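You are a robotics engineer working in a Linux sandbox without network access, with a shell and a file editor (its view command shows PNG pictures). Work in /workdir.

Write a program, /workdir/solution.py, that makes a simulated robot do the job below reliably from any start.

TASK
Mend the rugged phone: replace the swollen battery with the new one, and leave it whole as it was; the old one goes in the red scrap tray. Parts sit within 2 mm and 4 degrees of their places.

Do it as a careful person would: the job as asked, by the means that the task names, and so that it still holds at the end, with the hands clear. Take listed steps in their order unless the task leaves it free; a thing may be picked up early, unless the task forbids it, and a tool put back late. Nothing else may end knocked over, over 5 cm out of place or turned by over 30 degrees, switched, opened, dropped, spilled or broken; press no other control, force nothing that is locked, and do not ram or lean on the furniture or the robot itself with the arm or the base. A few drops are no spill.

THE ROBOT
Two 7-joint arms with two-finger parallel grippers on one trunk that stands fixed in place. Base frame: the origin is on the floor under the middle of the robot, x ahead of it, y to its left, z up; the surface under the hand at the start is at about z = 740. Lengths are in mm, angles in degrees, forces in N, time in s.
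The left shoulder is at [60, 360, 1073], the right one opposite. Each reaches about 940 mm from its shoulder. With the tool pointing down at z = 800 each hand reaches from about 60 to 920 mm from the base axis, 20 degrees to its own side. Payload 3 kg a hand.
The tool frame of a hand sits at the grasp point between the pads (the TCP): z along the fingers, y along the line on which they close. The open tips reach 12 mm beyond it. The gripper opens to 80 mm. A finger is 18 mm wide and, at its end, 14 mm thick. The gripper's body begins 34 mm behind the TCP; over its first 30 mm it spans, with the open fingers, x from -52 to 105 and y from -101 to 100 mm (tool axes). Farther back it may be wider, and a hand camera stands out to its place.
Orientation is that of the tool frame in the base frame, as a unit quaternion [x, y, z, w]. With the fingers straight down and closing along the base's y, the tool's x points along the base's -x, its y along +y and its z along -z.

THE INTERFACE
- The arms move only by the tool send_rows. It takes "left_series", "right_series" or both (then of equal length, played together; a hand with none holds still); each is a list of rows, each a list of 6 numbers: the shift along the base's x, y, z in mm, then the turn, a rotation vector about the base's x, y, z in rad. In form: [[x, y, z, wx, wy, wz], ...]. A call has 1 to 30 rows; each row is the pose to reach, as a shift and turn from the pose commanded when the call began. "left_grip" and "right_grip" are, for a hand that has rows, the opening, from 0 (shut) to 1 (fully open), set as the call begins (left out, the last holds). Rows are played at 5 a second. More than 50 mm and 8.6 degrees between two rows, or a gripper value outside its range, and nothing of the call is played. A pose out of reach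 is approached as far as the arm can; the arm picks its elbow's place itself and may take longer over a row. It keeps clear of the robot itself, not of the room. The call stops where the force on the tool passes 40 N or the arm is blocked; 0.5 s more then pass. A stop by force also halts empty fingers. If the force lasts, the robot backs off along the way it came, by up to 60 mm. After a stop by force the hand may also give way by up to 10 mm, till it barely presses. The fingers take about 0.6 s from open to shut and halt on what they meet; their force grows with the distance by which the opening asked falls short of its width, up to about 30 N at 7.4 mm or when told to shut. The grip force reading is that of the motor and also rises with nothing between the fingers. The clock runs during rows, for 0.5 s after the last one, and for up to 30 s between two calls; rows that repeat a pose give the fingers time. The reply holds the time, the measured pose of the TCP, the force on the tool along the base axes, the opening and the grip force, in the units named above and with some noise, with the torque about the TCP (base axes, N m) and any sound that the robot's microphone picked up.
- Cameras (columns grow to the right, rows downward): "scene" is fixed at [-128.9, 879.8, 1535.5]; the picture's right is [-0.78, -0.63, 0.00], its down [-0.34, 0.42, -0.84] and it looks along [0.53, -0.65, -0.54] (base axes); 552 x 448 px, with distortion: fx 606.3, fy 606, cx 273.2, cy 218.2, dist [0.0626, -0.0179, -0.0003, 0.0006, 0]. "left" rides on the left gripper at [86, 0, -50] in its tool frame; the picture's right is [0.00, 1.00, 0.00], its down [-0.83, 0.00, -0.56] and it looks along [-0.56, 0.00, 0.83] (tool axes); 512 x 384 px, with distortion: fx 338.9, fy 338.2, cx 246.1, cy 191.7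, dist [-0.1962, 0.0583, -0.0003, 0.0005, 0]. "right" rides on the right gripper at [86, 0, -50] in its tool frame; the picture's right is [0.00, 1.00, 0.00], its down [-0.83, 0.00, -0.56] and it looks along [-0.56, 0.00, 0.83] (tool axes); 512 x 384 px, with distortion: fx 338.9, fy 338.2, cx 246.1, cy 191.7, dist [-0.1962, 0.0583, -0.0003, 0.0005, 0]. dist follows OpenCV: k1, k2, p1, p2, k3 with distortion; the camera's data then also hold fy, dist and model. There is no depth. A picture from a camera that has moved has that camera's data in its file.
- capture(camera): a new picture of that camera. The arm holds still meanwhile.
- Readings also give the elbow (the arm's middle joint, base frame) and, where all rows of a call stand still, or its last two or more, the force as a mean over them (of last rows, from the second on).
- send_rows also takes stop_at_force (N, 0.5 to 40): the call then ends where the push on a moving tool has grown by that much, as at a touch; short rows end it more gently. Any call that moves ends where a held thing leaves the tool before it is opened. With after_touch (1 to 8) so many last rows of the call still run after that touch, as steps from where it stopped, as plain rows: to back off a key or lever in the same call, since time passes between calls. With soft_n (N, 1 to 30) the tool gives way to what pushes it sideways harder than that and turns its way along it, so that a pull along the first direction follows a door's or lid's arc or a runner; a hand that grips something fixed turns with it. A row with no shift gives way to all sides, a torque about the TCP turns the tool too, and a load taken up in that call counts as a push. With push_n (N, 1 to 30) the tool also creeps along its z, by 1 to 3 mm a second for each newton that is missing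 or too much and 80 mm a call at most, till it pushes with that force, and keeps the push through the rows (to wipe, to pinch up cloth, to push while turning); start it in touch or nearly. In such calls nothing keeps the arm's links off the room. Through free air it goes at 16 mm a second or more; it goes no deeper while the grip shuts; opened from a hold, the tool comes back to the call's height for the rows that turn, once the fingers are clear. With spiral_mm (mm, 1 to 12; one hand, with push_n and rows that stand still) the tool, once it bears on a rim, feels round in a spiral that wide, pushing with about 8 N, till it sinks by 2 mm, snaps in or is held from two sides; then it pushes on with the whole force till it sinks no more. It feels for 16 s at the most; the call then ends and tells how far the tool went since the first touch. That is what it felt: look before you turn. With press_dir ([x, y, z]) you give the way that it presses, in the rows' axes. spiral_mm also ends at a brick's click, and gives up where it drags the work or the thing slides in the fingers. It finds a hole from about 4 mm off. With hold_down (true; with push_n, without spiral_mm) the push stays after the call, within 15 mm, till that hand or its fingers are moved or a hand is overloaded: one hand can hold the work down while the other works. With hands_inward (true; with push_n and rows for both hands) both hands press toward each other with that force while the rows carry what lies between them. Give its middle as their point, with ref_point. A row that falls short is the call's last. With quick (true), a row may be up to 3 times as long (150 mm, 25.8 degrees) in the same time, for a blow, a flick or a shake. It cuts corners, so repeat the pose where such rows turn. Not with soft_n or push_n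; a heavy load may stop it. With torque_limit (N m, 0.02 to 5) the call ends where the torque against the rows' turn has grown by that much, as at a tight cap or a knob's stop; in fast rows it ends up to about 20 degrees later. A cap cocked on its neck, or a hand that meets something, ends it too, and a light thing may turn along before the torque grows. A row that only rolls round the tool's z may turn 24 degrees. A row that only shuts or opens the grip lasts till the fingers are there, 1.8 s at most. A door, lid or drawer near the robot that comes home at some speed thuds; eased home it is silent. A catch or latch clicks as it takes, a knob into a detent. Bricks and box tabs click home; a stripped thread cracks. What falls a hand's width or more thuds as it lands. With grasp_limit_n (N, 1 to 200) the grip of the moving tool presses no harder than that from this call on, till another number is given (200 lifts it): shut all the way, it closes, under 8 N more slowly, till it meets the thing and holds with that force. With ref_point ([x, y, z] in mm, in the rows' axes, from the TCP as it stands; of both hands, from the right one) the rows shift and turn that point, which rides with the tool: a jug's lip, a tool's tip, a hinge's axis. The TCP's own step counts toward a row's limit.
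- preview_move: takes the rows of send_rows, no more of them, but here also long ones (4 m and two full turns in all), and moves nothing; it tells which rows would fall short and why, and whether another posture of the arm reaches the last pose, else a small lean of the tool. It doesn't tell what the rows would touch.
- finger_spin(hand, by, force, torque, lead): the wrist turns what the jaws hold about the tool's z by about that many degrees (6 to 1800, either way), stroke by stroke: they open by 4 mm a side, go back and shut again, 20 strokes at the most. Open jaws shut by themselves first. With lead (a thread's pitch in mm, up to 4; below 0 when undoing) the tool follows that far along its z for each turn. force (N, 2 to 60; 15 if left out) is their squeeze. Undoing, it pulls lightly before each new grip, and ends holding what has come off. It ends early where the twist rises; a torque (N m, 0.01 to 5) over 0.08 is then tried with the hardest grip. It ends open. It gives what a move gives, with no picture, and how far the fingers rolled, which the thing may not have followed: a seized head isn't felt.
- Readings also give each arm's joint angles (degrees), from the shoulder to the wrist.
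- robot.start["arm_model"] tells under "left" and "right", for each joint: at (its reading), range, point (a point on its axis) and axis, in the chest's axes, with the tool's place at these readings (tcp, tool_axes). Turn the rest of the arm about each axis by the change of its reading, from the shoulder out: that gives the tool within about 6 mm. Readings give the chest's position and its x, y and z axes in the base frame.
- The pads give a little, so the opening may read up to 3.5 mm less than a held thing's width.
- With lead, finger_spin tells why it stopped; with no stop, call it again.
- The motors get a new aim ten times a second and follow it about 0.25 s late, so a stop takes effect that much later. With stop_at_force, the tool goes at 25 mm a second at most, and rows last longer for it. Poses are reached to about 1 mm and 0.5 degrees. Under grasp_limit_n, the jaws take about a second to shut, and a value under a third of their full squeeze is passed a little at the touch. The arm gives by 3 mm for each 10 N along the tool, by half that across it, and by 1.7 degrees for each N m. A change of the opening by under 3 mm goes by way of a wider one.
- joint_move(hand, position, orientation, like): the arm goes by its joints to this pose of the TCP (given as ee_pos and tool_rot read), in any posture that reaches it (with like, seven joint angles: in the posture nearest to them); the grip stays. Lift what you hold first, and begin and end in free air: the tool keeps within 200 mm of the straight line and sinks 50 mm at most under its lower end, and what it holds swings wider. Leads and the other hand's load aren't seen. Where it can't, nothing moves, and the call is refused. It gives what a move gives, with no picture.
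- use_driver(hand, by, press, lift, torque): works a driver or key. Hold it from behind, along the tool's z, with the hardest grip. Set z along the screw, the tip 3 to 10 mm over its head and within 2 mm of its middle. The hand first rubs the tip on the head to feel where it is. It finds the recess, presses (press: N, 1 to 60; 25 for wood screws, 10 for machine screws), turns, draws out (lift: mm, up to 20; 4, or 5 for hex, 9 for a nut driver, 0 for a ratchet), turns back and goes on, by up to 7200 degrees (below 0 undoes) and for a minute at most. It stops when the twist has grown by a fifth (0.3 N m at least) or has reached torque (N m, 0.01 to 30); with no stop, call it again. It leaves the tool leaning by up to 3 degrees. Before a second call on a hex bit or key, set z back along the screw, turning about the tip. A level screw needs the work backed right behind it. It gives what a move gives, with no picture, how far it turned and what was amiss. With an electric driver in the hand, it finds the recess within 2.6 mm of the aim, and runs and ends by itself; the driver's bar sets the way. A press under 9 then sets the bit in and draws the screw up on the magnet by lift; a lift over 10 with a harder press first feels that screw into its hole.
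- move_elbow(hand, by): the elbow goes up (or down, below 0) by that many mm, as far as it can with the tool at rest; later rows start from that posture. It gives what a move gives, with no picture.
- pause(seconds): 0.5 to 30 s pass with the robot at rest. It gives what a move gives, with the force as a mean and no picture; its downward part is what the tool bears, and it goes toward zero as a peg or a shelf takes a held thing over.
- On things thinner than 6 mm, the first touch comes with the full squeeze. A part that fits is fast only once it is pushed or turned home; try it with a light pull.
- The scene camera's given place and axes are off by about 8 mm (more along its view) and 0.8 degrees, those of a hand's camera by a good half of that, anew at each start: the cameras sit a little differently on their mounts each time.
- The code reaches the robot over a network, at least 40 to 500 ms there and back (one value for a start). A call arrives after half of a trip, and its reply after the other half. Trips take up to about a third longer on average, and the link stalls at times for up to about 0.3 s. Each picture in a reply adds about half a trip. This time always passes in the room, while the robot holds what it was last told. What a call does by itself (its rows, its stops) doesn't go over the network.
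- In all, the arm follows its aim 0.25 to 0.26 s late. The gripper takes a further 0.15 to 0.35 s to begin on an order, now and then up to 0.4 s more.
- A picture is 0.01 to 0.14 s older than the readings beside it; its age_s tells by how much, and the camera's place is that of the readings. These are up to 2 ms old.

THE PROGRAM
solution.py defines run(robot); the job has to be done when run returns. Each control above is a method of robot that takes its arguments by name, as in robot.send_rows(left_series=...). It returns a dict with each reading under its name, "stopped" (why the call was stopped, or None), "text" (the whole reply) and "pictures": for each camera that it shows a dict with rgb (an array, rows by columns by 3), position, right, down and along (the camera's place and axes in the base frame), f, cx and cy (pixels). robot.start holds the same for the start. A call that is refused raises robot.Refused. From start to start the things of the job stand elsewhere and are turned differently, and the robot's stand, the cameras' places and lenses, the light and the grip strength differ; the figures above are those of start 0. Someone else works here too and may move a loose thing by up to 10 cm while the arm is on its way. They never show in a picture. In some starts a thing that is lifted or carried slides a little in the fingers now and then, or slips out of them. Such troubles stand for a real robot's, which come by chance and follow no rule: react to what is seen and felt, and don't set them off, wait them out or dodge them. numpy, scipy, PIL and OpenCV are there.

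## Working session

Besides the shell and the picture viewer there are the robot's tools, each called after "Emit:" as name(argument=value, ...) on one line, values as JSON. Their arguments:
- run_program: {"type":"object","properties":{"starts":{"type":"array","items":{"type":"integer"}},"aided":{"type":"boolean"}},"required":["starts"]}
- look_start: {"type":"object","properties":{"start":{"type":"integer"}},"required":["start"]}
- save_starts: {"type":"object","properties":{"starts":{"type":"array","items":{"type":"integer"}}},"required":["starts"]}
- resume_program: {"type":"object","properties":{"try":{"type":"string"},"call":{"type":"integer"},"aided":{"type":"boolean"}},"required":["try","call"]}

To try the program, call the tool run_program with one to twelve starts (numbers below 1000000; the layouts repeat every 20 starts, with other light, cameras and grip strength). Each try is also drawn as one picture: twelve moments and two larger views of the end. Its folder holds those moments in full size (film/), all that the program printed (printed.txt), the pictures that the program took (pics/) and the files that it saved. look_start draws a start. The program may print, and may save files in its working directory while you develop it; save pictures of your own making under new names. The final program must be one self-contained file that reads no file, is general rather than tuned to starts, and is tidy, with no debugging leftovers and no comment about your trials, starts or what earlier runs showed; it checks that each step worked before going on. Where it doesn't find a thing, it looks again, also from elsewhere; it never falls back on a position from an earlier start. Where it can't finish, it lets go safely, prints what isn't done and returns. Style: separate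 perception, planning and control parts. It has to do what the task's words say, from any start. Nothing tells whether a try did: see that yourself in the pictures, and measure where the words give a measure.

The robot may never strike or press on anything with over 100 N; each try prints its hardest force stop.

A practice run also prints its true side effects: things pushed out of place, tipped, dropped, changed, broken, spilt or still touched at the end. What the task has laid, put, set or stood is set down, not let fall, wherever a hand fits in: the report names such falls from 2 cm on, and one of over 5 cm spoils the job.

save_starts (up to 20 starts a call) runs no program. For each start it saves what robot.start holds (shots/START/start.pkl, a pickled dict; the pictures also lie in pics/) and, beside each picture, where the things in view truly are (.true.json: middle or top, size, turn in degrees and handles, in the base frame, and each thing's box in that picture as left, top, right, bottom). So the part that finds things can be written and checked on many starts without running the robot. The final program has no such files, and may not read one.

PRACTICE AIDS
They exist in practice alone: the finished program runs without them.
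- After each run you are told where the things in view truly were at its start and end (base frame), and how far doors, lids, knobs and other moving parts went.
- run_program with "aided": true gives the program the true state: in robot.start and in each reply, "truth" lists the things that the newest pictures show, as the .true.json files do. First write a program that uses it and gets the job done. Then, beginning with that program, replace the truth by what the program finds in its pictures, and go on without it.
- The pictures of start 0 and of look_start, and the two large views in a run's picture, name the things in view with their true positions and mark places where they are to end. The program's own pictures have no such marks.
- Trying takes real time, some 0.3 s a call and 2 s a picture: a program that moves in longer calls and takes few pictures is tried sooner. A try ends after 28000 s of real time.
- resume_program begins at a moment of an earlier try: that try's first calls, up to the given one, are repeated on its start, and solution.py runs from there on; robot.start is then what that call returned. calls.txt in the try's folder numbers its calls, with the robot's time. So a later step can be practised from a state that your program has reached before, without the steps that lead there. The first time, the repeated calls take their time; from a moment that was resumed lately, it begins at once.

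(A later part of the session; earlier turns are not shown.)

```bash
cd /workdir; ls; wc -l src/*; cat build.sh; ls runs | tail -20
```

```text
aided1.py
aided2.py
aided3.py
avg.py
avg2.py
ba0.py
build.sh
cal.py
crop.py
cstat.py
dev.py
exp1.py
exp10.py
exp11.py
exp2.py
exp3.py
exp4.py
exp5.py
exp6.py
exp7.py
exp8.py
exp9.py
geo0.py
h1.py
h2.py
h3.py
head2.py
l1.py
lg.sh
lib0.py
m1.py
mkexp.py
mont.py
my
off.py
ort0.py
pics
resid.py
runs
sheet.py
shots
solution.py
src
start0
t1.py
t2.py
t3.py
t4.py
t5.py
wall.py
   86 src/a_geometry.py
  138 src/b_models.py
  483 src/c_perception.py
  216 src/d_planning.py
  521 src/e_control.py
   14 src/inject.txt
   47 src/trace.txt
 1505 total
#!/bin/sh
cd /workdir; cat src/[a-e]_*.py > solution.py
if [ -n "$1" ]; then cat src/trace.txt >> solution.py; fi
if [ -n "$1" ] && [ "$1" != dev ]; then cat src/$1.txt >> solution.py; fi
python -m pyflakes solution.py 2>/dev/null | grep -v redefinition; python -c "import solution"
019_start42
019_start43
019_start44
019_start45
019_start46
019_start47
019_start48
019_start49
019_start50
020_start51
020_start52
020_start53
020_start54
020_start55
020_start56
021_start51
021_start52
021_start53
021_start54
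021_start55
```

```bash
cd /workdir; cat src/a_geometry.py src/b_models.py
```

```text
"""Replaces the rugged phone's swollen battery.

One hand lifts off the back cover and the seal lid and lays them on the mat, puts the swollen battery in the
scrap tray, seats the new battery, and snaps lid and cover on again. Poses come from fitting the things' known
edges to the hand camera's pictures; the catches are followed by their sounds. After any mishap the hand looks
over the board and the next step is planned from what it sees.
"""
import contextlib
import itertools
from dataclasses import dataclass, replace

import cv2
import numpy as np
from scipy.spatial.transform import Rotation


# ---------------------------------------------------------------- geometry

class Pose:
    """A rigid placement: position in mm and a rotation."""

    def __init__(self, position=(0, 0, 0), rotation=None):
        self.p = np.array(position, float)
        self.r = Rotation.identity() if rotation is None else rotation

    @staticmethod
    def level(x, y, z, yaw=0.0):
        return Pose((x, y, z), Rotation.from_euler("z", yaw, degrees=True))

    def __matmul__(self, other):
        return Pose(self.apply(other.p), self.r * other.r)

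    def apply(self, points):
        return np.asarray(points, float) @ self.r.as_matrix().T + self.p

    def inverse(self):
        back = self.r.inv()
        return Pose(-back.apply(self.p), back)

    def shifted(self, x=0.0, y=0.0, z=0.0):
        """Moved along the base axes."""
        return Pose(self.p + (x, y, z), self.r)

    def nudged(self, step):
        """Moved by [x, y, z, rx, ry, rz] (mm, degrees) in its own axes."""
        return self @ Pose(step[:3], Rotation.from_rotvec(np.radians(step[3:])))

    def step_to(self, other):
        """The nudge that leads from this pose to the other."""
        change = self.inverse() @ other
        return np.r_[change.p, np.degrees(change.r.as_rotvec())]

    @property
    def yaw(self):
        ahead = self.r.apply([1, 0, 0])
        return float(np.degrees(np.arctan2(ahead[1], ahead[0])))

    @property
    def tilt(self):
        return float(np.degrees(np.arccos(np.clip(self.r.as_matrix()[2, 2], -1, 1))))


HALF_TURN = Pose.level(0, 0, 0, 180)
UPSIDE_DOWN = Pose(rotation=Rotation.from_euler("x", 180, degrees=True))


def wrapped(angle):
    return (angle + 180) % 360 - 180


def unit(vectors):
    return vectors / np.maximum(np.linalg.norm(vectors, axis=-1, keepdims=True), 1e-9)


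def ramp(values, low, high):
    return np.clip((values - low) / (high - low), 0, 1)


def clearance(points, solids):
    """The least distance from points to solids, each a pose and its blocks; below 0 where a point is inside."""
    least = np.inf
    for pose, blocks in solids:
        local, blocks = pose.inverse().apply(points)[:, None], np.asarray(blocks, float)
        beyond = np.maximum(blocks[:, 0::2] - local, local - blocks[:, 1::2])
        least = min(least, (np.linalg.norm(np.maximum(beyond, 0), axis=2) + np.minimum(beyond.max(2), 0)).min())
    return least


# ---------------------------------------------------------------- what the things look like
# A thing's frame lies in the middle of its underside, x along its length. The phone's frame is the
# seat on its deck where battery, lid and cover belong, x toward its camera head.

TOP, FOOT, LIGHT, DARK = range(4)
CHAMFER = 0.5


def outline(x0, x1, y0, y1, radii=(0, 0), spacing=2.0, sides="nsew", margin=0.6):
    """Points and inward normals round a rectangle; radii round its -x and +x corners."""
    points, inward = [], []

    def line(a, b, normal):
        length = np.hypot(b[0] - a[0], b[1] - a[1])
        count = max(1, int(length / spacing))
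        for share in (margin + (np.arange(count) + 0.5) / count * (length - 2 * margin)) / length:
            points.append(np.add(a, share * np.subtract(b, a)))
            inward.append(normal)

    near, far = radii
    if "w" in sides:
        line((x0, y0 + near), (x0, y1 - near), (1, 0))
    if "e" in sides:
        line((x1, y0 + far), (x1, y1 - far), (-1, 0))
    if "s" in sides:
        line((x0 + near, y0), (x1 - far, y0), (0, 1))
    if "n" in sides:
        line((x0 + near, y1), (x1 - far, y1), (0, -1))
    for end, x, radius, sign in (("w", x0, near, -1), ("e", x1, far, 1)):
        if end in sides and radius > 4:
            for (y, side), angle in itertools.product(((y0, -1), (y1, 1)), np.radians([11, 34, 56, 79])):
                out = np.array([sign * np.cos(angle), side * np.sin(angle)])
                points.append((x - sign * radius, y - side * radius) + radius * out)
                inward.append(-out)
    return np.array(points, float), np.array(inward, float)


def circle(x, y, radius):
    angles = np.linspace(0, 2 * np.pi, int(4 * radius), endpoint=False)
    out = np.c_[np.cos(angles), np.sin(angles)]
    return (x, y) + radius * out, -out


def edges(kind, z, curve):
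    """Rows of [x, y, z, inward x, inward y, kind]: a body's top or foot rim, or a light or dark mark."""
    points, inward = curve
    return np.c_[points, np.full(len(points), z), inward, np.full(len(points), kind)]


def body(height, curve):
    return np.vstack([edges(TOP, height, curve), edges(FOOT, 0, curve)])


def patches(kind, z, boxes, **how):
    return np.vstack([edges(kind, z, outline(*box, margin=0.2, **how)) for box in boxes])


RIBS = patches(DARK, 14, [(x - 1.2, x + 1.2, -18.2, 18.2) for x in -35.25 + 5.53 * np.arange(8)], spacing=6)
HEAD_MARKS = np.vstack([
    edges(LIGHT, 14, circle(70.6, -16.4, 3.6)), edges(DARK, 14, circle(69.8, 0, 5.95)),
    patches(DARK, 14, [(x - 0.85, x + 0.85, 12, 21.8) for x in 62.75 + 3.4 * np.arange(5)], spacing=3, sides="we")])
LETTERS = np.vstack([
    patches(DARK, 12, [(-18.9, -16.7, 9.4, 10.5), (-21, -16.7, 0, 1.05), (-13, -8.6, 6.6, 7.75)],
            spacing=1, sides="ns"),
    patches(DARK, 12, [(-22.35, -21.35, -1.8, -0.2), (-22.35, -21.35, 5.2, 8), (-17.4, -16.45, 5.2, 8),
                       (-13.1, -12.15, -3.6, -0.8), (-8.25, -7.25, -3.6, -0.8), (-8.25, -7.25, 8.1, 10.6)],
            spacing=1.2, sides="we")])
CELL = np.vstack([edges(TOP, 9, outline(-29.2, 22.2, -18, 18, (2, 0))),
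                  edges(FOOT, 0, outline(-29.2, 22.2, -18, 18, (2, 0), sides="wns")),
                  patches(LIGHT, 9, [(23.9, 29.9, y - 1.8, y + 1.8) for y in (-5, 0, 5)], spacing=1.8, sides="wns"),
                  patches(LIGHT, 9, [(-25.6, -17.85, -13.85, 13.85)])])


@dataclass(eq=False)
class Thing:
    """`depth`: how far the fingers best reach down its sides. `catch`: catches that hold once it is snapped on."""
    name: str
    paint: str
    size: tuple
    edges: np.ndarray
    symmetric: bool = False
    depth: float = 0.0
    catch: int = 0


COVER = Thing("back cover", "olive", (103, 58, 14), np.vstack([body(14, outline(-51.5, 51.5, -29, 29, (9, 0))), RIBS]),
              depth=10.5, catch=2)
LID = Thing("seal lid", "orange", (68, 46, 12),
            np.vstack([body(12, outline(-34.1, 34.1, -23, 23, (3, 3))), LETTERS, LETTERS * (-1, -1, 1, -1, -1, 1)]),
            symmetric=True, depth=9.5, catch=1)
NEW_BATTERY = Thing("new battery", "green", (58, 36, 9), CELL, depth=6.5)
OLD_BATTERY = Thing("swollen battery", "pale", (58, 36, 9), CELL, depth=6.5)
TRAY = Thing("scrap tray", "red", (84, 100, 22), edges(TOP, 21.5, outline(-42, 42, -50, 50, (8.5, 8.5), 3)),
             symmetric=True)
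BOARD = Thing("repair board", "blue", (280, 400, 9), edges(TOP, 9, outline(-140, 140, -200, 200, (8, 8), 10)),
              symmetric=True)
PHONE = Thing("phone", "olive", (136, 58, 14),
              np.vstack([body(14, outline(52.4, 83.6, -29, 29, (0, 9))), HEAD_MARKS,
                         edges(DARK, 0, outline(-38, 45, -28.6, 28.6, sides="ns"))]))
CLOSED_PHONE = Thing("closed phone", "olive", (136, 58, 14),
                     np.vstack([body(14, outline(-51.5, 83.6, -29, 29, (9, 9))), RIBS, HEAD_MARKS]))

PARTS = (COVER, LID, OLD_BATTERY, NEW_BATTERY)
MENDED = [NEW_BATTERY, LID, COVER]
UNDERSIDES = {part: replace(part, edges=part.edges[part.edges[:, 5] <= FOOT]) for part in PARTS}

# Solid blocks as (x0, x1, y0, y1, z0, z1): the phone in its holder, the tray, the new battery's rests,
# and the board on the table.
PHONE_BLOCKS = [(-63, 94, -40, 40, -15, -11), (-62, -40, -36, 36, -11, -3), (71, 93, -36, 36, -11, -3),
                (-52.4, 83.6, -29, 29, -11, 0), (52.4, 83.6, -29, 29, 0, 14),
                (-31.5, -12.5, -20.6, 20.6, 0, 4), (14.3, 32, -20.6, 20.6, 0, 4)]
TRAY_BLOCKS = [(-42, 42, -50, 50, 0, 4), (-42, -39, -50, 50, 0, 22), (39, 42, -50, 50, 0, 22),
               (-42, 42, -50, -47, 0, 22), (-42, 42, 47, 50, 0, 22)]
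RESTS_BLOCKS = [(-24, 24, -16, 16, -8, 0)]
GROUND_BLOCKS = [(-140, 140, -200, 200, -50, 0), (-900, 900, -900, 900, -50, -9)]
TABLE_HEIGHT = 740.0
DECK_OVER_MAT = 15.0
RESTS_OVER_MAT = 8.0
TRAY_FLOOR = 4.0
FINGERTIP = 12.2


def blocks_of(thing):
    length, width, height = thing.size
    own = [(-length / 2, length / 2, -width / 2, width / 2, 0, height)]
    return np.array({PHONE: PHONE_BLOCKS, TRAY: TRAY_BLOCKS}.get(thing, own), float)


def underside_of(part, margin=0.0):
    """A grid of points over a part's underside."""
    length, width = np.add(part.size[:2], 2 * margin)
    return np.array([(x * length, y * width, 0) for x in np.linspace(-0.5, 0.5, 16) for y in np.linspace(-0.5, 0.5, 12)])


def lowest(part, pose):
    return pose.apply(underside_of(part))[:, 2].min()
```

```bash
cd /workdir; cat src/c_perception.py
```

```text
# ---------------------------------------------------------------- perception

# Hue's middle and half width in degrees, and the least saturation.
PAINTS = {"olive": (76, 38, 0.11), "green": (146, 28, 0.22), "orange": (22, 12, 0.6), "red": (358, 14, 0.4),
          "blue": (208, 18, 0.33)}


def given_camera(picture):
    axes = np.array([picture["right"], picture["down"], picture["along"]], float).T
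    return Pose(picture["position"], Rotation.from_matrix(axes))


class View:
    """One picture with its camera. `mount` corrects the camera's given place; `hidden` are solids before it."""

    def __init__(self, picture, mount=np.zeros(6), hidden=()):
        self.picture = picture
        self.rgb = picture["rgb"].astype(np.float32) / 255
        self.hsv = cv2.cvtColor(cv2.GaussianBlur(self.rgb, (0, 0), 1.0), cv2.COLOR_RGB2HSV)
        self.given = given_camera(picture)
        self.focal = np.array([picture["f"], picture.get("fy", picture["f"])], float)
        self._paints = {}
        self.hidden = hidden
        self.remount(mount)

    def remount(self, mount):
        self.camera = self.given.nudged(mount)
        self.hide(self.hidden)

    def hide(self, solids):
        self.hidden = solids
        self.clear = np.zeros(self.rgb.shape[:2], np.float32)
        self.clear[2:-2, 2:-2] = 1
        for solid in solids:
            cv2.fillConvexPoly(self.clear, cv2.convexHull(self.project(solid).astype(np.int32)), 0)

    def project(self, points, camera=None):
        camera = camera or self.camera
        local = (np.asarray(points, float) - camera.p) @ camera.r.as_matrix()
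        depth = np.maximum(local[..., 2], 1.0)
        x, y = local[..., 0] / depth, local[..., 1] / depth
        k1, k2, p1, p2, k3 = self.picture.get("dist", np.zeros(5))
        r2 = np.minimum(x * x + y * y, 2.0)
        radial = 1 + r2 * (k1 + r2 * (k2 + r2 * k3))
        bent = np.stack([x * radial + 2 * p1 * x * y + p2 * (r2 + 2 * x * x),
                         y * radial + 2 * p2 * x * y + p1 * (r2 + 2 * y * y)], -1)
        return np.clip(bent * self.focal + (self.picture["cx"], self.picture["cy"]), -5000, 5000)

    def paint(self, name):
        """How much each pixel is of that colour, from 0 to 1."""
        if name not in self._paints:
            hue, saturation, value = cv2.split(self.hsv)
            if name == "pale":
                warm = ramp(abs(wrapped(hue - 32)), 26, 18) * ramp(saturation, 0.62, 0.52)
                share = np.maximum(warm, ramp(saturation, 0.16, 0.08)) * ramp(value, 0.24, 0.32)
            else:
                middle, width, least = PAINTS[name]
                share = (ramp(abs(wrapped(hue - middle)), width + 3, width - 3)
                         * ramp(saturation, least - 0.04, least + 0.04) * ramp(value, 0.04, 0.09))
            self._paints[name] = share.astype(np.float32)
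        return self._paints[name]

    @staticmethod
    def sample(layer, pixels):
        pixels = pixels.astype(np.float32)
        return cv2.remap(layer, pixels[..., 0], pixels[..., 1], cv2.INTER_LINEAR)

    def pixels_per_mm(self, point):
        return self.focal[0] / np.linalg.norm(point - self.camera.p)


@dataclass
class Matches:
    """Model edges in sight, and how far across its course (pixels, outward) the picture shows each."""
    edges: np.ndarray
    pixels: np.ndarray
    normals: np.ndarray
    offsets: np.ndarray
    found: np.ndarray

    def misfit(self, view, pose, camera=None):
        gap = view.project(pose.apply(self.edges[self.found, :3]), camera) - self.pixels[self.found]
        return np.sum(gap * self.normals[self.found], 1) - self.offsets[self.found]


def edges_in_sight(view, model, pose):
    """The edges that the camera sees, their pixels and outward normals, and whether a side face adjoins."""
    model = model.copy()
    points, foot = model[:, :3], model[:, 5] == FOOT
    inward = np.c_[model[:, 3:5], np.zeros(len(points))]
    side_seen = np.sum((pose.inverse().apply(view.camera.p) - points) * inward, 1) < 0
    points[side_seen & (model[:, 5] == TOP), 2] -= CHAMFER
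    pixels = view.project(pose.apply(points))
    along = view.project(pose.apply(points + 0.2 * np.cross(inward, [0, 0, 1]))) - pixels
    inside = view.project(pose.apply(points + 0.2 * np.where(foot[:, None], [0, 0, 1], inward))) - pixels
    normals = unit(along[:, ::-1] * (1, -1))
    normals *= np.where(np.sum(normals * inside, 1) > 0, -1, 1)[:, None]
    clear = view.sample(view.clear, np.stack([pixels - 4 * normals, pixels + 4 * normals])).min(0) > 0.99
    keep = (side_seen | ~foot) & clear
    return model[keep], pixels[keep], normals[keep], side_seen[keep]


def profiles(view, layer, pixels, normals, steps):
    """A layer's values across each edge, averaged over a short stretch along it."""
    track = pixels[:, None] + steps[None, :, None] * normals[:, None]
    beside = 1.2 * normals[:, None, ::-1] * (1, -1)
    return sum(view.sample(layer, track + k * beside) for k in (-1, 0, 1)) / 3


def best_peaks(score, steps, least):
    """Each row's highest peak, near ones preferred: its place between the steps, and whether there is one."""
    peak = (score[:, 1:-1] >= score[:, :-2]) & (score[:, 1:-1] >= score[:, 2:]) & (score[:, 1:-1] > least)
    peak &= (score[:, :-2] != 0) & (score[:, 2:] != 0)
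    best = np.argmax(score[:, 1:-1] * peak * np.exp(-0.5 * (steps[1:-1] / steps[-1]) ** 2), 1)
    rows = np.arange(len(score))
    before, at, after = (score[rows, best + k] for k in range(3))
    between = np.clip(0.5 * (before - after) / np.minimum(before - 2 * at + after, -1e-6), -0.5, 0.5)
    return steps[best + 1] + between * (steps[1] - steps[0]), peak[rows, best]


def match_paint(view, thing, pose, reach):
    """Where the thing's colour ends, within `reach` pixels of its top rim. On a side face it may end anywhere."""
    seen, pixels, normals, side_seen = edges_in_sight(view, thing.edges[thing.edges[:, 5] == TOP], pose)
    if len(seen) == 0:
        return Matches(seen, pixels, normals, np.zeros(0), np.zeros(0, bool))
    side = np.sum((view.project(pose.apply(seen[:, :3] * (1, 1, 0))) - pixels) * normals, 1) * side_seen
    flank = 5
    steps = np.arange(-int(reach) - 1 - flank, int(reach) + 2 + flank, dtype=float)
    paint = profiles(view, view.paint(thing.paint), pixels, normals, steps)
    clear = profiles(view, view.clear, pixels, normals, steps) > 0.99
    drop = cv2.filter2D(paint, -1, np.sign(np.arange(flank, -flank - 1, -1))[None] / flank)
    score = drop[:, flank:-flank] * (clear[:, :-2 * flank] & clear[:, 2 * flank:])
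    offsets, found = best_peaks(score, steps[flank:-flank], 0.3)
    on_side = (offsets > 0) & (offsets < side)
    return Matches(seen, pixels, normals, offsets - side * (offsets > 0), found & ~on_side)


def match_slopes(view, thing, pose, reach):
    """Where the picture changes most steeply, within `reach` pixels of each rim and mark."""
    seen, pixels, normals, side_seen = edges_in_sight(view, thing.edges, pose)
    if len(seen) == 0:
        return Matches(seen, pixels, normals, np.zeros(0), np.zeros(0, bool))
    flank, kinds = 5, seen[:, 5:]
    half = int(2 * reach) + 1 + flank
    steps = np.arange(-half, half + 1) / 2
    paint = profiles(view, view.paint(thing.paint), pixels, normals, steps)
    clear = profiles(view, view.clear, pixels, normals, steps) > 0.99
    shade = profiles(view, view.rgb, pixels, normals, steps)
    shade /= shade.mean((1, 2), keepdims=True) + 0.15
    slope = shade[:, flank - 2:-flank - 2] - shade[:, flank + 2:-flank + 2]
    inner, outer = paint[:, :-2 * flank], paint[:, 2 * flank:]
    crease = (kinds == TOP) & side_seen[:, None]
    rim = np.linalg.norm(slope, axis=2) * ramp(inner - outer * ~crease, 0.1, 0.35)
    score = np.select([kinds == LIGHT, kinds == DARK], [0.58 * slope.sum(2), -0.58 * slope.sum(2)], rim)
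    offsets, found = best_peaks(score * (clear[:, :-2 * flank] & clear[:, 2 * flank:]), steps[flank:-flank], 0.04)
    return Matches(seen, pixels, normals, offsets, found)


def robust_solve(misfit, start, spread, scale):
    """Gauss-Newton on misfit(x), blind to outliers beyond a few `scale`; x is held to 0 within `spread`."""
    x = np.array(start, float)
    free = np.flatnonzero(spread)
    errors = misfit(x)
    jacobian = np.stack([(misfit(x + 0.01 * np.eye(len(x))[k]) - errors) / 0.01 for k in free], 1)
    prior = np.asarray(spread, float)[free] ** -2
    change = np.zeros(len(free))
    for widening in (4, 2, 1, 1, 1):
        rest = errors + jacobian @ change
        weights = 1 / (1 + (rest / (scale * widening)) ** 2) ** 2 / (3 * scale) ** 2
        change = -np.linalg.solve(jacobian.T @ (weights[:, None] * jacobian) + np.diag(prior),
                                  jacobian.T @ (weights * errors) + prior * x[free])
    x[free] += change
    return x


@dataclass
class Sighting:
    """A fitted pose, and the share of the model's edges that the pictures confirm there."""
    pose: Pose
    quality: float


# How far a pose may differ from its guess: x, y, z in mm and turns about them in degrees; 0 is fixed.
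LYING = (20, 20, 0, 0, 0, 20)
LOOSE = (20, 20, 20, 15, 15, 20)
SQUARE = (2, 2, 2, 0, 0, 1)
LEANS = [(sign * roll, pitch) for sign in (-1, 1) for roll, pitch in ((20, 0), (38, 0), (58, 0), (25, 15), (25, -15))]
LEANS += [(0, pitch) for pitch in (-30, -15, 15, 30)]


def fit(views, thing, guess, spread=LYING, reach=6.0):
    """Draws a guessed pose, good to `reach` mm, onto the edges in one or more pictures."""
    step = np.zeros(6)
    stages = [(match_paint, mm) for mm in (reach, reach, reach / 2, reach / 2) if mm > 2]
    stages += [(match_slopes, min(mm, reach)) for mm in (2.4, 1.5, 1.0, 0.6)]
    for match, mm in stages:
        pose = guess.nudged(step)
        spans = [max(mm * view.pixels_per_mm(pose.p), 2.0) for view in views]
        matches = [match(view, thing, pose, span) for view, span in zip(views, spans)]
        if sum(m.found.sum() for m in matches) < 8:
            return Sighting(pose, 0.0)
        step = robust_solve(lambda x: np.concatenate([m.misfit(view, guess.nudged(x))
                                                      for view, m in zip(views, matches)]),
                            step, spread, 0.3 * np.mean(spans))
    return judged(views, thing, guess.nudged(step))


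def judged(views, thing, pose):
    agrees = []
    for view in views:
        span = max(0.4 * view.pixels_per_mm(pose.p), 1.0)
        matches = match_slopes(view, thing, pose, 2 * span)
        agrees += list(matches.found & (abs(matches.offsets) < span))
    return Sighting(pose, sum(agrees) / max(len(agrees), 40))


def best_fit(views, thing, guess, spread=LYING):
    """Like fit, from several starts: rims, side faces and ribs run alike and can be taken for one another."""
    best = fit(views, thing, guess, spread, reach=2.0)
    for shift, reach in ((0, 7), (-4, 2), (4, 2), (-7, 5), (7, 5)):
        if best.quality > 0.93:
            break
        other = fit(views, thing, guess.nudged([shift, 0, 0, 0, 0, 0]), spread, reach)
        if other.quality > best.quality + 0.02:
            best = other
    return best


def likely_poses(view, thing, centre, radius, count=3):
    """Level poses round `centre` where a patch of the thing's colour has its size and shape."""
    top = thing.edges[thing.edges[:, 5] == TOP]
    middle, half = (top[:, 0].max() + top[:, 0].min()) / 2, np.ptp(top[:, :2], axis=0) / 2
    cell = max(2.5, half.min() / 14)
    rise = np.array([0, 0, thing.size[2] / 2])
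    ticks = np.arange(-radius, radius + cell / 2, cell)
    grid = np.stack([*np.meshgrid(ticks, ticks), np.zeros((len(ticks),) * 2)], -1) + centre + rise
    pixels = view.project(grid)
    layer = (view.sample(view.paint(thing.paint), pixels) - 0.3) * view.sample(view.clear, pixels)
    span = np.ceil(np.hypot(*half) / cell) + 4
    x, y = np.meshgrid(*[np.arange(-span, span + 1)] * 2)
    yaws, scores = np.arange(-90, 90, 7.5), []
    for angle in np.radians(yaws):
        beyond = np.maximum(abs(x * np.cos(angle) + y * np.sin(angle)) - half[0] / cell,
                            abs(y * np.cos(angle) - x * np.sin(angle)) - half[1] / cell)
        inside, ring = ramp(beyond, 0.4, -0.4), ramp(beyond, 0.4, 1.2) * ramp(beyond, 3.6, 2.8)
        scores.append(cv2.filter2D(layer, -1, inside / inside.sum() - ring / ring.sum(),
                                   borderType=cv2.BORDER_CONSTANT))
    score, turn = np.max(scores, 0), np.argmax(scores, 0)
    poses = []
    for _ in range(count):
        at = np.unravel_index(np.argmax(score), score.shape)
        if score[at] > 0.25:
            poses += [Pose.level(*(grid[at] - rise), yaws[turn[at]] + flip) @ Pose((-middle, 0, 0))
                      for flip in ((0,) if thing.symmetric else (0, 180))]
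        score[np.linalg.norm(grid - grid[at], axis=2) < half.max()] = 0
    return poses


def leaning_poses(view, thing, level):
    """Poses that fill the same spot of the picture as a level one, but lean with one edge raised."""
    length, width, height = thing.size
    middle = level.apply([0, 0, height / 2])
    ray = middle - view.camera.p
    for roll, pitch in LEANS:
        rise = (width * np.sin(np.radians(abs(roll))) + length * np.sin(np.radians(abs(pitch)))) / 2
        yield (Pose(middle + ray * rise / ray[2], level.r * Rotation.from_euler("xy", [roll, pitch], degrees=True))
               @ Pose((0, 0, -height / 2)))


def best_sighting(view, thing, guesses, spread=LYING, plausible=lambda pose: True):
    """The best of the fits from these guesses: the likeliest are refined for as long as they gain."""
    best = Sighting(Pose(), 0.0)
    firsts = [fit([view], thing, guess, spread, reach=7.0) for guess in guesses]
    for sighting in sorted((first for first in firsts if plausible(first.pose)), key=lambda s: -s.quality)[:5]:
        for _ in range(4):
            before, sighting = sighting, best_fit([view], thing, sighting.pose, spread)
            if sighting.quality < before.quality + 0.03:
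                break
        if sighting.quality > best.quality and plausible(sighting.pose):
            best = sighting
        if best.quality > 0.93:
            break
    return best


def calibrate(views, thing, guess):
    """The hand camera's mount error and the thing's pose, from pictures of it taken from several sides."""
    matches = []
    for view in views:
        alone = fit([view], thing, guess, (20, 20, 10, 1, 1, 3), reach=14)
        matches.append(match_slopes(view, thing, alone.pose, 2.0))
    spread = (8, 8, 8, 1, 1, 1, 30, 30, 3, 0, 0, 10)
    x = np.zeros(12)
    for scale in (12, 3, 1, 0.7, 0.7):
        x = robust_solve(lambda v: np.concatenate([m.misfit(view, guess.nudged(v[6:]), view.given.nudged(v[:6]))
                                                   for view, m in zip(views, matches)]), x, spread, scale)
        if scale <= 1:
            for view in views:
                view.remount(x[:6])
            matches = [match_slopes(view, thing, guess.nudged(x[6:]), 2.0) for view in views]
    return x[:6], judged(views, thing, guess.nudged(x[6:]))


def corners_of(part):
    length, width, height = part.size
    return [(x * length / 2, y * width / 2, z) for x in (-1, 1) for y in (-1, 1) for z in (0, height)]


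def finger_solids(tool, opening):
    """Corners of solids that enclose the two fingers, for a tool pose and an opening."""
    solids = []
    for side in (-1, 1):
        tip = [(x, side * (opening / 2 + y), z) for x in (-11, 11) for y in (-2.5, 17) for z in (-12, 14)]
        root = [(x, side * (opening / 2 + y), z) for x in (-14, 14) for y, z in
                ((4, -12), (16, 0), (14, -34), (40, -34))]
        solids += [tool.apply(tip), tool.apply(root)]
    return solids


def marks_seen(view, part, pose):
    """Whether the marks on a part's top show in a near picture; they don't when it lies upside down."""
    return judged([view], replace(part, edges=part.edges[part.edges[:, 5] > FOOT]), pose).quality > 0.45


class Scene:
    """What is known of the workplace: where each thing was last seen, and which parts sit in the phone.

    The pose of a part in `flipped` is that of its box as it lies, with z up."""

    def __init__(self):
        self.poses = {}
        self.inside = [OLD_BATTERY, LID, COVER]
        self.flipped = set()
        self.decoys = []
        self.first_overview = self.rests = None

    @property
    def mat(self):
        return self.poses[PHONE].p[2] - DECK_OVER_MAT

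    @property
    def loose(self):
        return [part for part in PARTS if part not in self.inside]

    def pose(self, thing):
        return self.poses[PHONE if thing in self.inside else thing]

    def model(self, thing):
        """What shows of a thing. The cover, when on, makes one shape with the phone."""
        if thing in self.flipped:
            return UNDERSIDES[thing]
        return CLOSED_PHONE if thing in (PHONE, COVER) and COVER in self.inside else thing

    def ground(self):
        return [(Pose.level(*self.poses[BOARD].p[:2], self.mat, self.poses[BOARD].yaw), GROUND_BLOCKS)]

    def obstacles(self, apart_from):
        """The solids of all else that stands on the board."""
        things = [thing for thing in (PHONE, TRAY, *PARTS) if thing in (*self.inside, *self.poses)]
        rests = [(self.rests, RESTS_BLOCKS)] if self.rests else []
        return [(self.pose(thing), blocks_of(thing)) for thing in things if thing is not apart_from] + rests

    def plausible(self, thing, pose):
        """A loose part neither floats nor sinks into the board or the phone."""
        if any(other is thing and np.linalg.norm((pose.p - place)[:2]) < 15 for other, place in self.decoys):
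            return False
        if thing not in self.loose:
            return True
        points = pose.apply(underside_of(thing))
        return (pose.tilt < 75 and clearance(points, self.ground() + [(self.poses[PHONE], PHONE_BLOCKS)]) > -5
                and clearance(points, self.ground() + self.obstacles(thing)) < (7 if self.rests else 14))

    def seek(self, view, thing, model, centre, radius, sure):
        """The best sighting of a thing: where it was, else lying round `centre`, else leaning there."""
        loose = thing in self.loose
        height = self.mat + 3 if loose else self.mat if thing is TRAY else self.poses[PHONE].p[2]

        def rounds():
            yield [self.pose(thing)] if thing in (*self.inside, *self.poses) else []
            spots = likely_poses(view, model, np.r_[centre[:2], height], radius)
            yield spots + [self.poses[PHONE]] * loose
            if loose:
                yield [pose for spot in spots for pose in leaning_poses(view, model, spot)]

        best = Sighting(Pose(), 0.0)
        for guesses in rounds():
            found = best_sighting(view, model, guesses, LOOSE if loose else LYING,
                                  lambda pose: self.plausible(thing, pose))
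            best = max(best, found, key=lambda sighting: sighting.quality)
            if best.quality > sure:
                break
        return best

    def survey(self, view, things):
        """Notes roughly where these things are in a picture from afar; returns those that it doesn't show."""
        missing = []
        for thing in things:
            model = self.model(thing)
            sighting = self.seek(view, thing, model, self.poses[BOARD].p, 330, sure=0.75)
            if sighting.quality < 0.5:
                missing.append(thing)
                continue
            pose = self.settled(view, model, sighting) if thing in self.loose else sighting.pose
            if thing not in self.poses or np.abs(self.poses[thing].step_to(pose)).max() > 4:
                self.poses[thing] = pose
        return missing

    def examine(self, views, thing):
        """The thing's exact pose from near pictures, or None if the last of them doesn't show it."""
        view, known, loose = views[-1], self.pose(thing), thing in self.loose
        if loose:
            sighting = self.either_way_up(view, thing)
        else:
            sighting = self.seek(view, thing, self.model(thing), known.p, 130, sure=0.8)
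        if sighting.quality < (0.7 if loose else 0.55):
            return None
        model = self.model(thing)
        if len(views) > 1 and np.abs(known.step_to(sighting.pose)).max() < 4:
            sighting = fit(views, model, sighting.pose, LOOSE if loose else LYING, reach=1.5)
        pose = self.settled(view, model, sighting) if loose else sighting.pose
        self.poses[PHONE if model is CLOSED_PHONE else thing] = pose
        return pose

    def either_way_up(self, view, part):
        """The best sighting of a loose part; notes whether it lies upside down."""
        upright = self.seek(view, part, part, self.pose(part).p, 130, sure=0.85)
        if upright.quality < 0.7 or not marks_seen(view, part, upright.pose):
            bare = self.seek(view, part, UNDERSIDES[part], self.pose(part).p, 130, sure=0.85)
            upright = best_sighting(view, part, [bare.pose, bare.pose @ HALF_TURN], LOOSE)
            if bare.quality < 0.75:
                return Sighting(bare.pose, 0.0)
            if not marks_seen(view, part, upright.pose):
                self.flipped.add(part)
                return bare
        self.flipped.discard(part)
        return upright

    def settled(self, view, thing, sighting):
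        """Lays a sighting flat on the nearest surface, if the picture agrees as well with that."""
        pose = sighting.pose
        levels = self.mat + np.array([-BOARD.size[2], 0, TRAY_FLOOR, RESTS_OVER_MAT, DECK_OVER_MAT])
        level = levels[np.argmin(abs(levels - pose.p[2]))]
        if pose.tilt > 5 + 5 / view.pixels_per_mm(pose.p) or abs(level - pose.p[2]) > 4:
            return pose
        ray = pose.p - view.camera.p
        flat = Pose.level(*(pose.p + ray * (level - pose.p[2]) / ray[2]), pose.yaw)
        lying = fit([view], thing, flat, LYING, reach=1.5)
        return lying.pose if lying.quality > sighting.quality - 0.08 else pose

    def bare_mat(self, points):
        """Whether these points showed as plain mat before the work began."""
        view = self.first_overview
        return view.sample(view.paint("blue"), view.project(points)[None]).mean() > 0.97


def hold_in(view, part, tool, expected):
    """The tool's pose in the frame of the part that it holds, or None if the picture doesn't show that part.

    A part mostly sits as before or has slid along the fingers; that it has swung takes better evidence."""
    guess, best = tool @ expected.inverse(), Sighting(Pose(), 0.0)
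    for slide in (0, 2.5, 5, 7.5, -2.5, -5):
        if best.quality < 0.85:
            square = fit([view], part, guess.shifted(*tool.r.apply([0, 0, slide])), SQUARE, reach=2.0)
            best = square if square.quality > best.quality + 0.03 else best
    if best.quality < 0.75:
        axis = abs(np.round(expected.r.apply([0, 1, 0])))
        swung = [tool @ Pose((0, 0, FINGERTIP / 2), Rotation.from_euler("y", lean, degrees=True))
                 @ Pose((0, 0, slide - FINGERTIP / 2)) @ expected.inverse()
                 for slide in (0, 4) for lean in (0, 8, -8, 18, -18)]
        other = best_sighting(view, part, swung, np.r_[6 - 4 * axis, 0.7 + 7 * axis])
        if other.quality > max(best.quality + 0.15, 0.65):
            best = other
    return best.pose.inverse() @ tool if best.quality > 0.45 else None


def sits_home(part, phone, view):
    """Whether the picture shows the part flat and true in its seat."""
    sighting = best_fit([view], part, phone, (4, 4, 2, 2, 2, 4))
    lying = fit([view], part, sighting.pose, (4, 4, 0, 0, 0, 4), reach=1.0)
    x, y, z, roll, pitch, yaw = phone.step_to(lying.pose)
    return sighting.quality > 0.6 and np.hypot(x, y) < 1.9 and abs(z) < 2 and np.hypot(roll, pitch) < 2 and abs(yaw) < 3
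```

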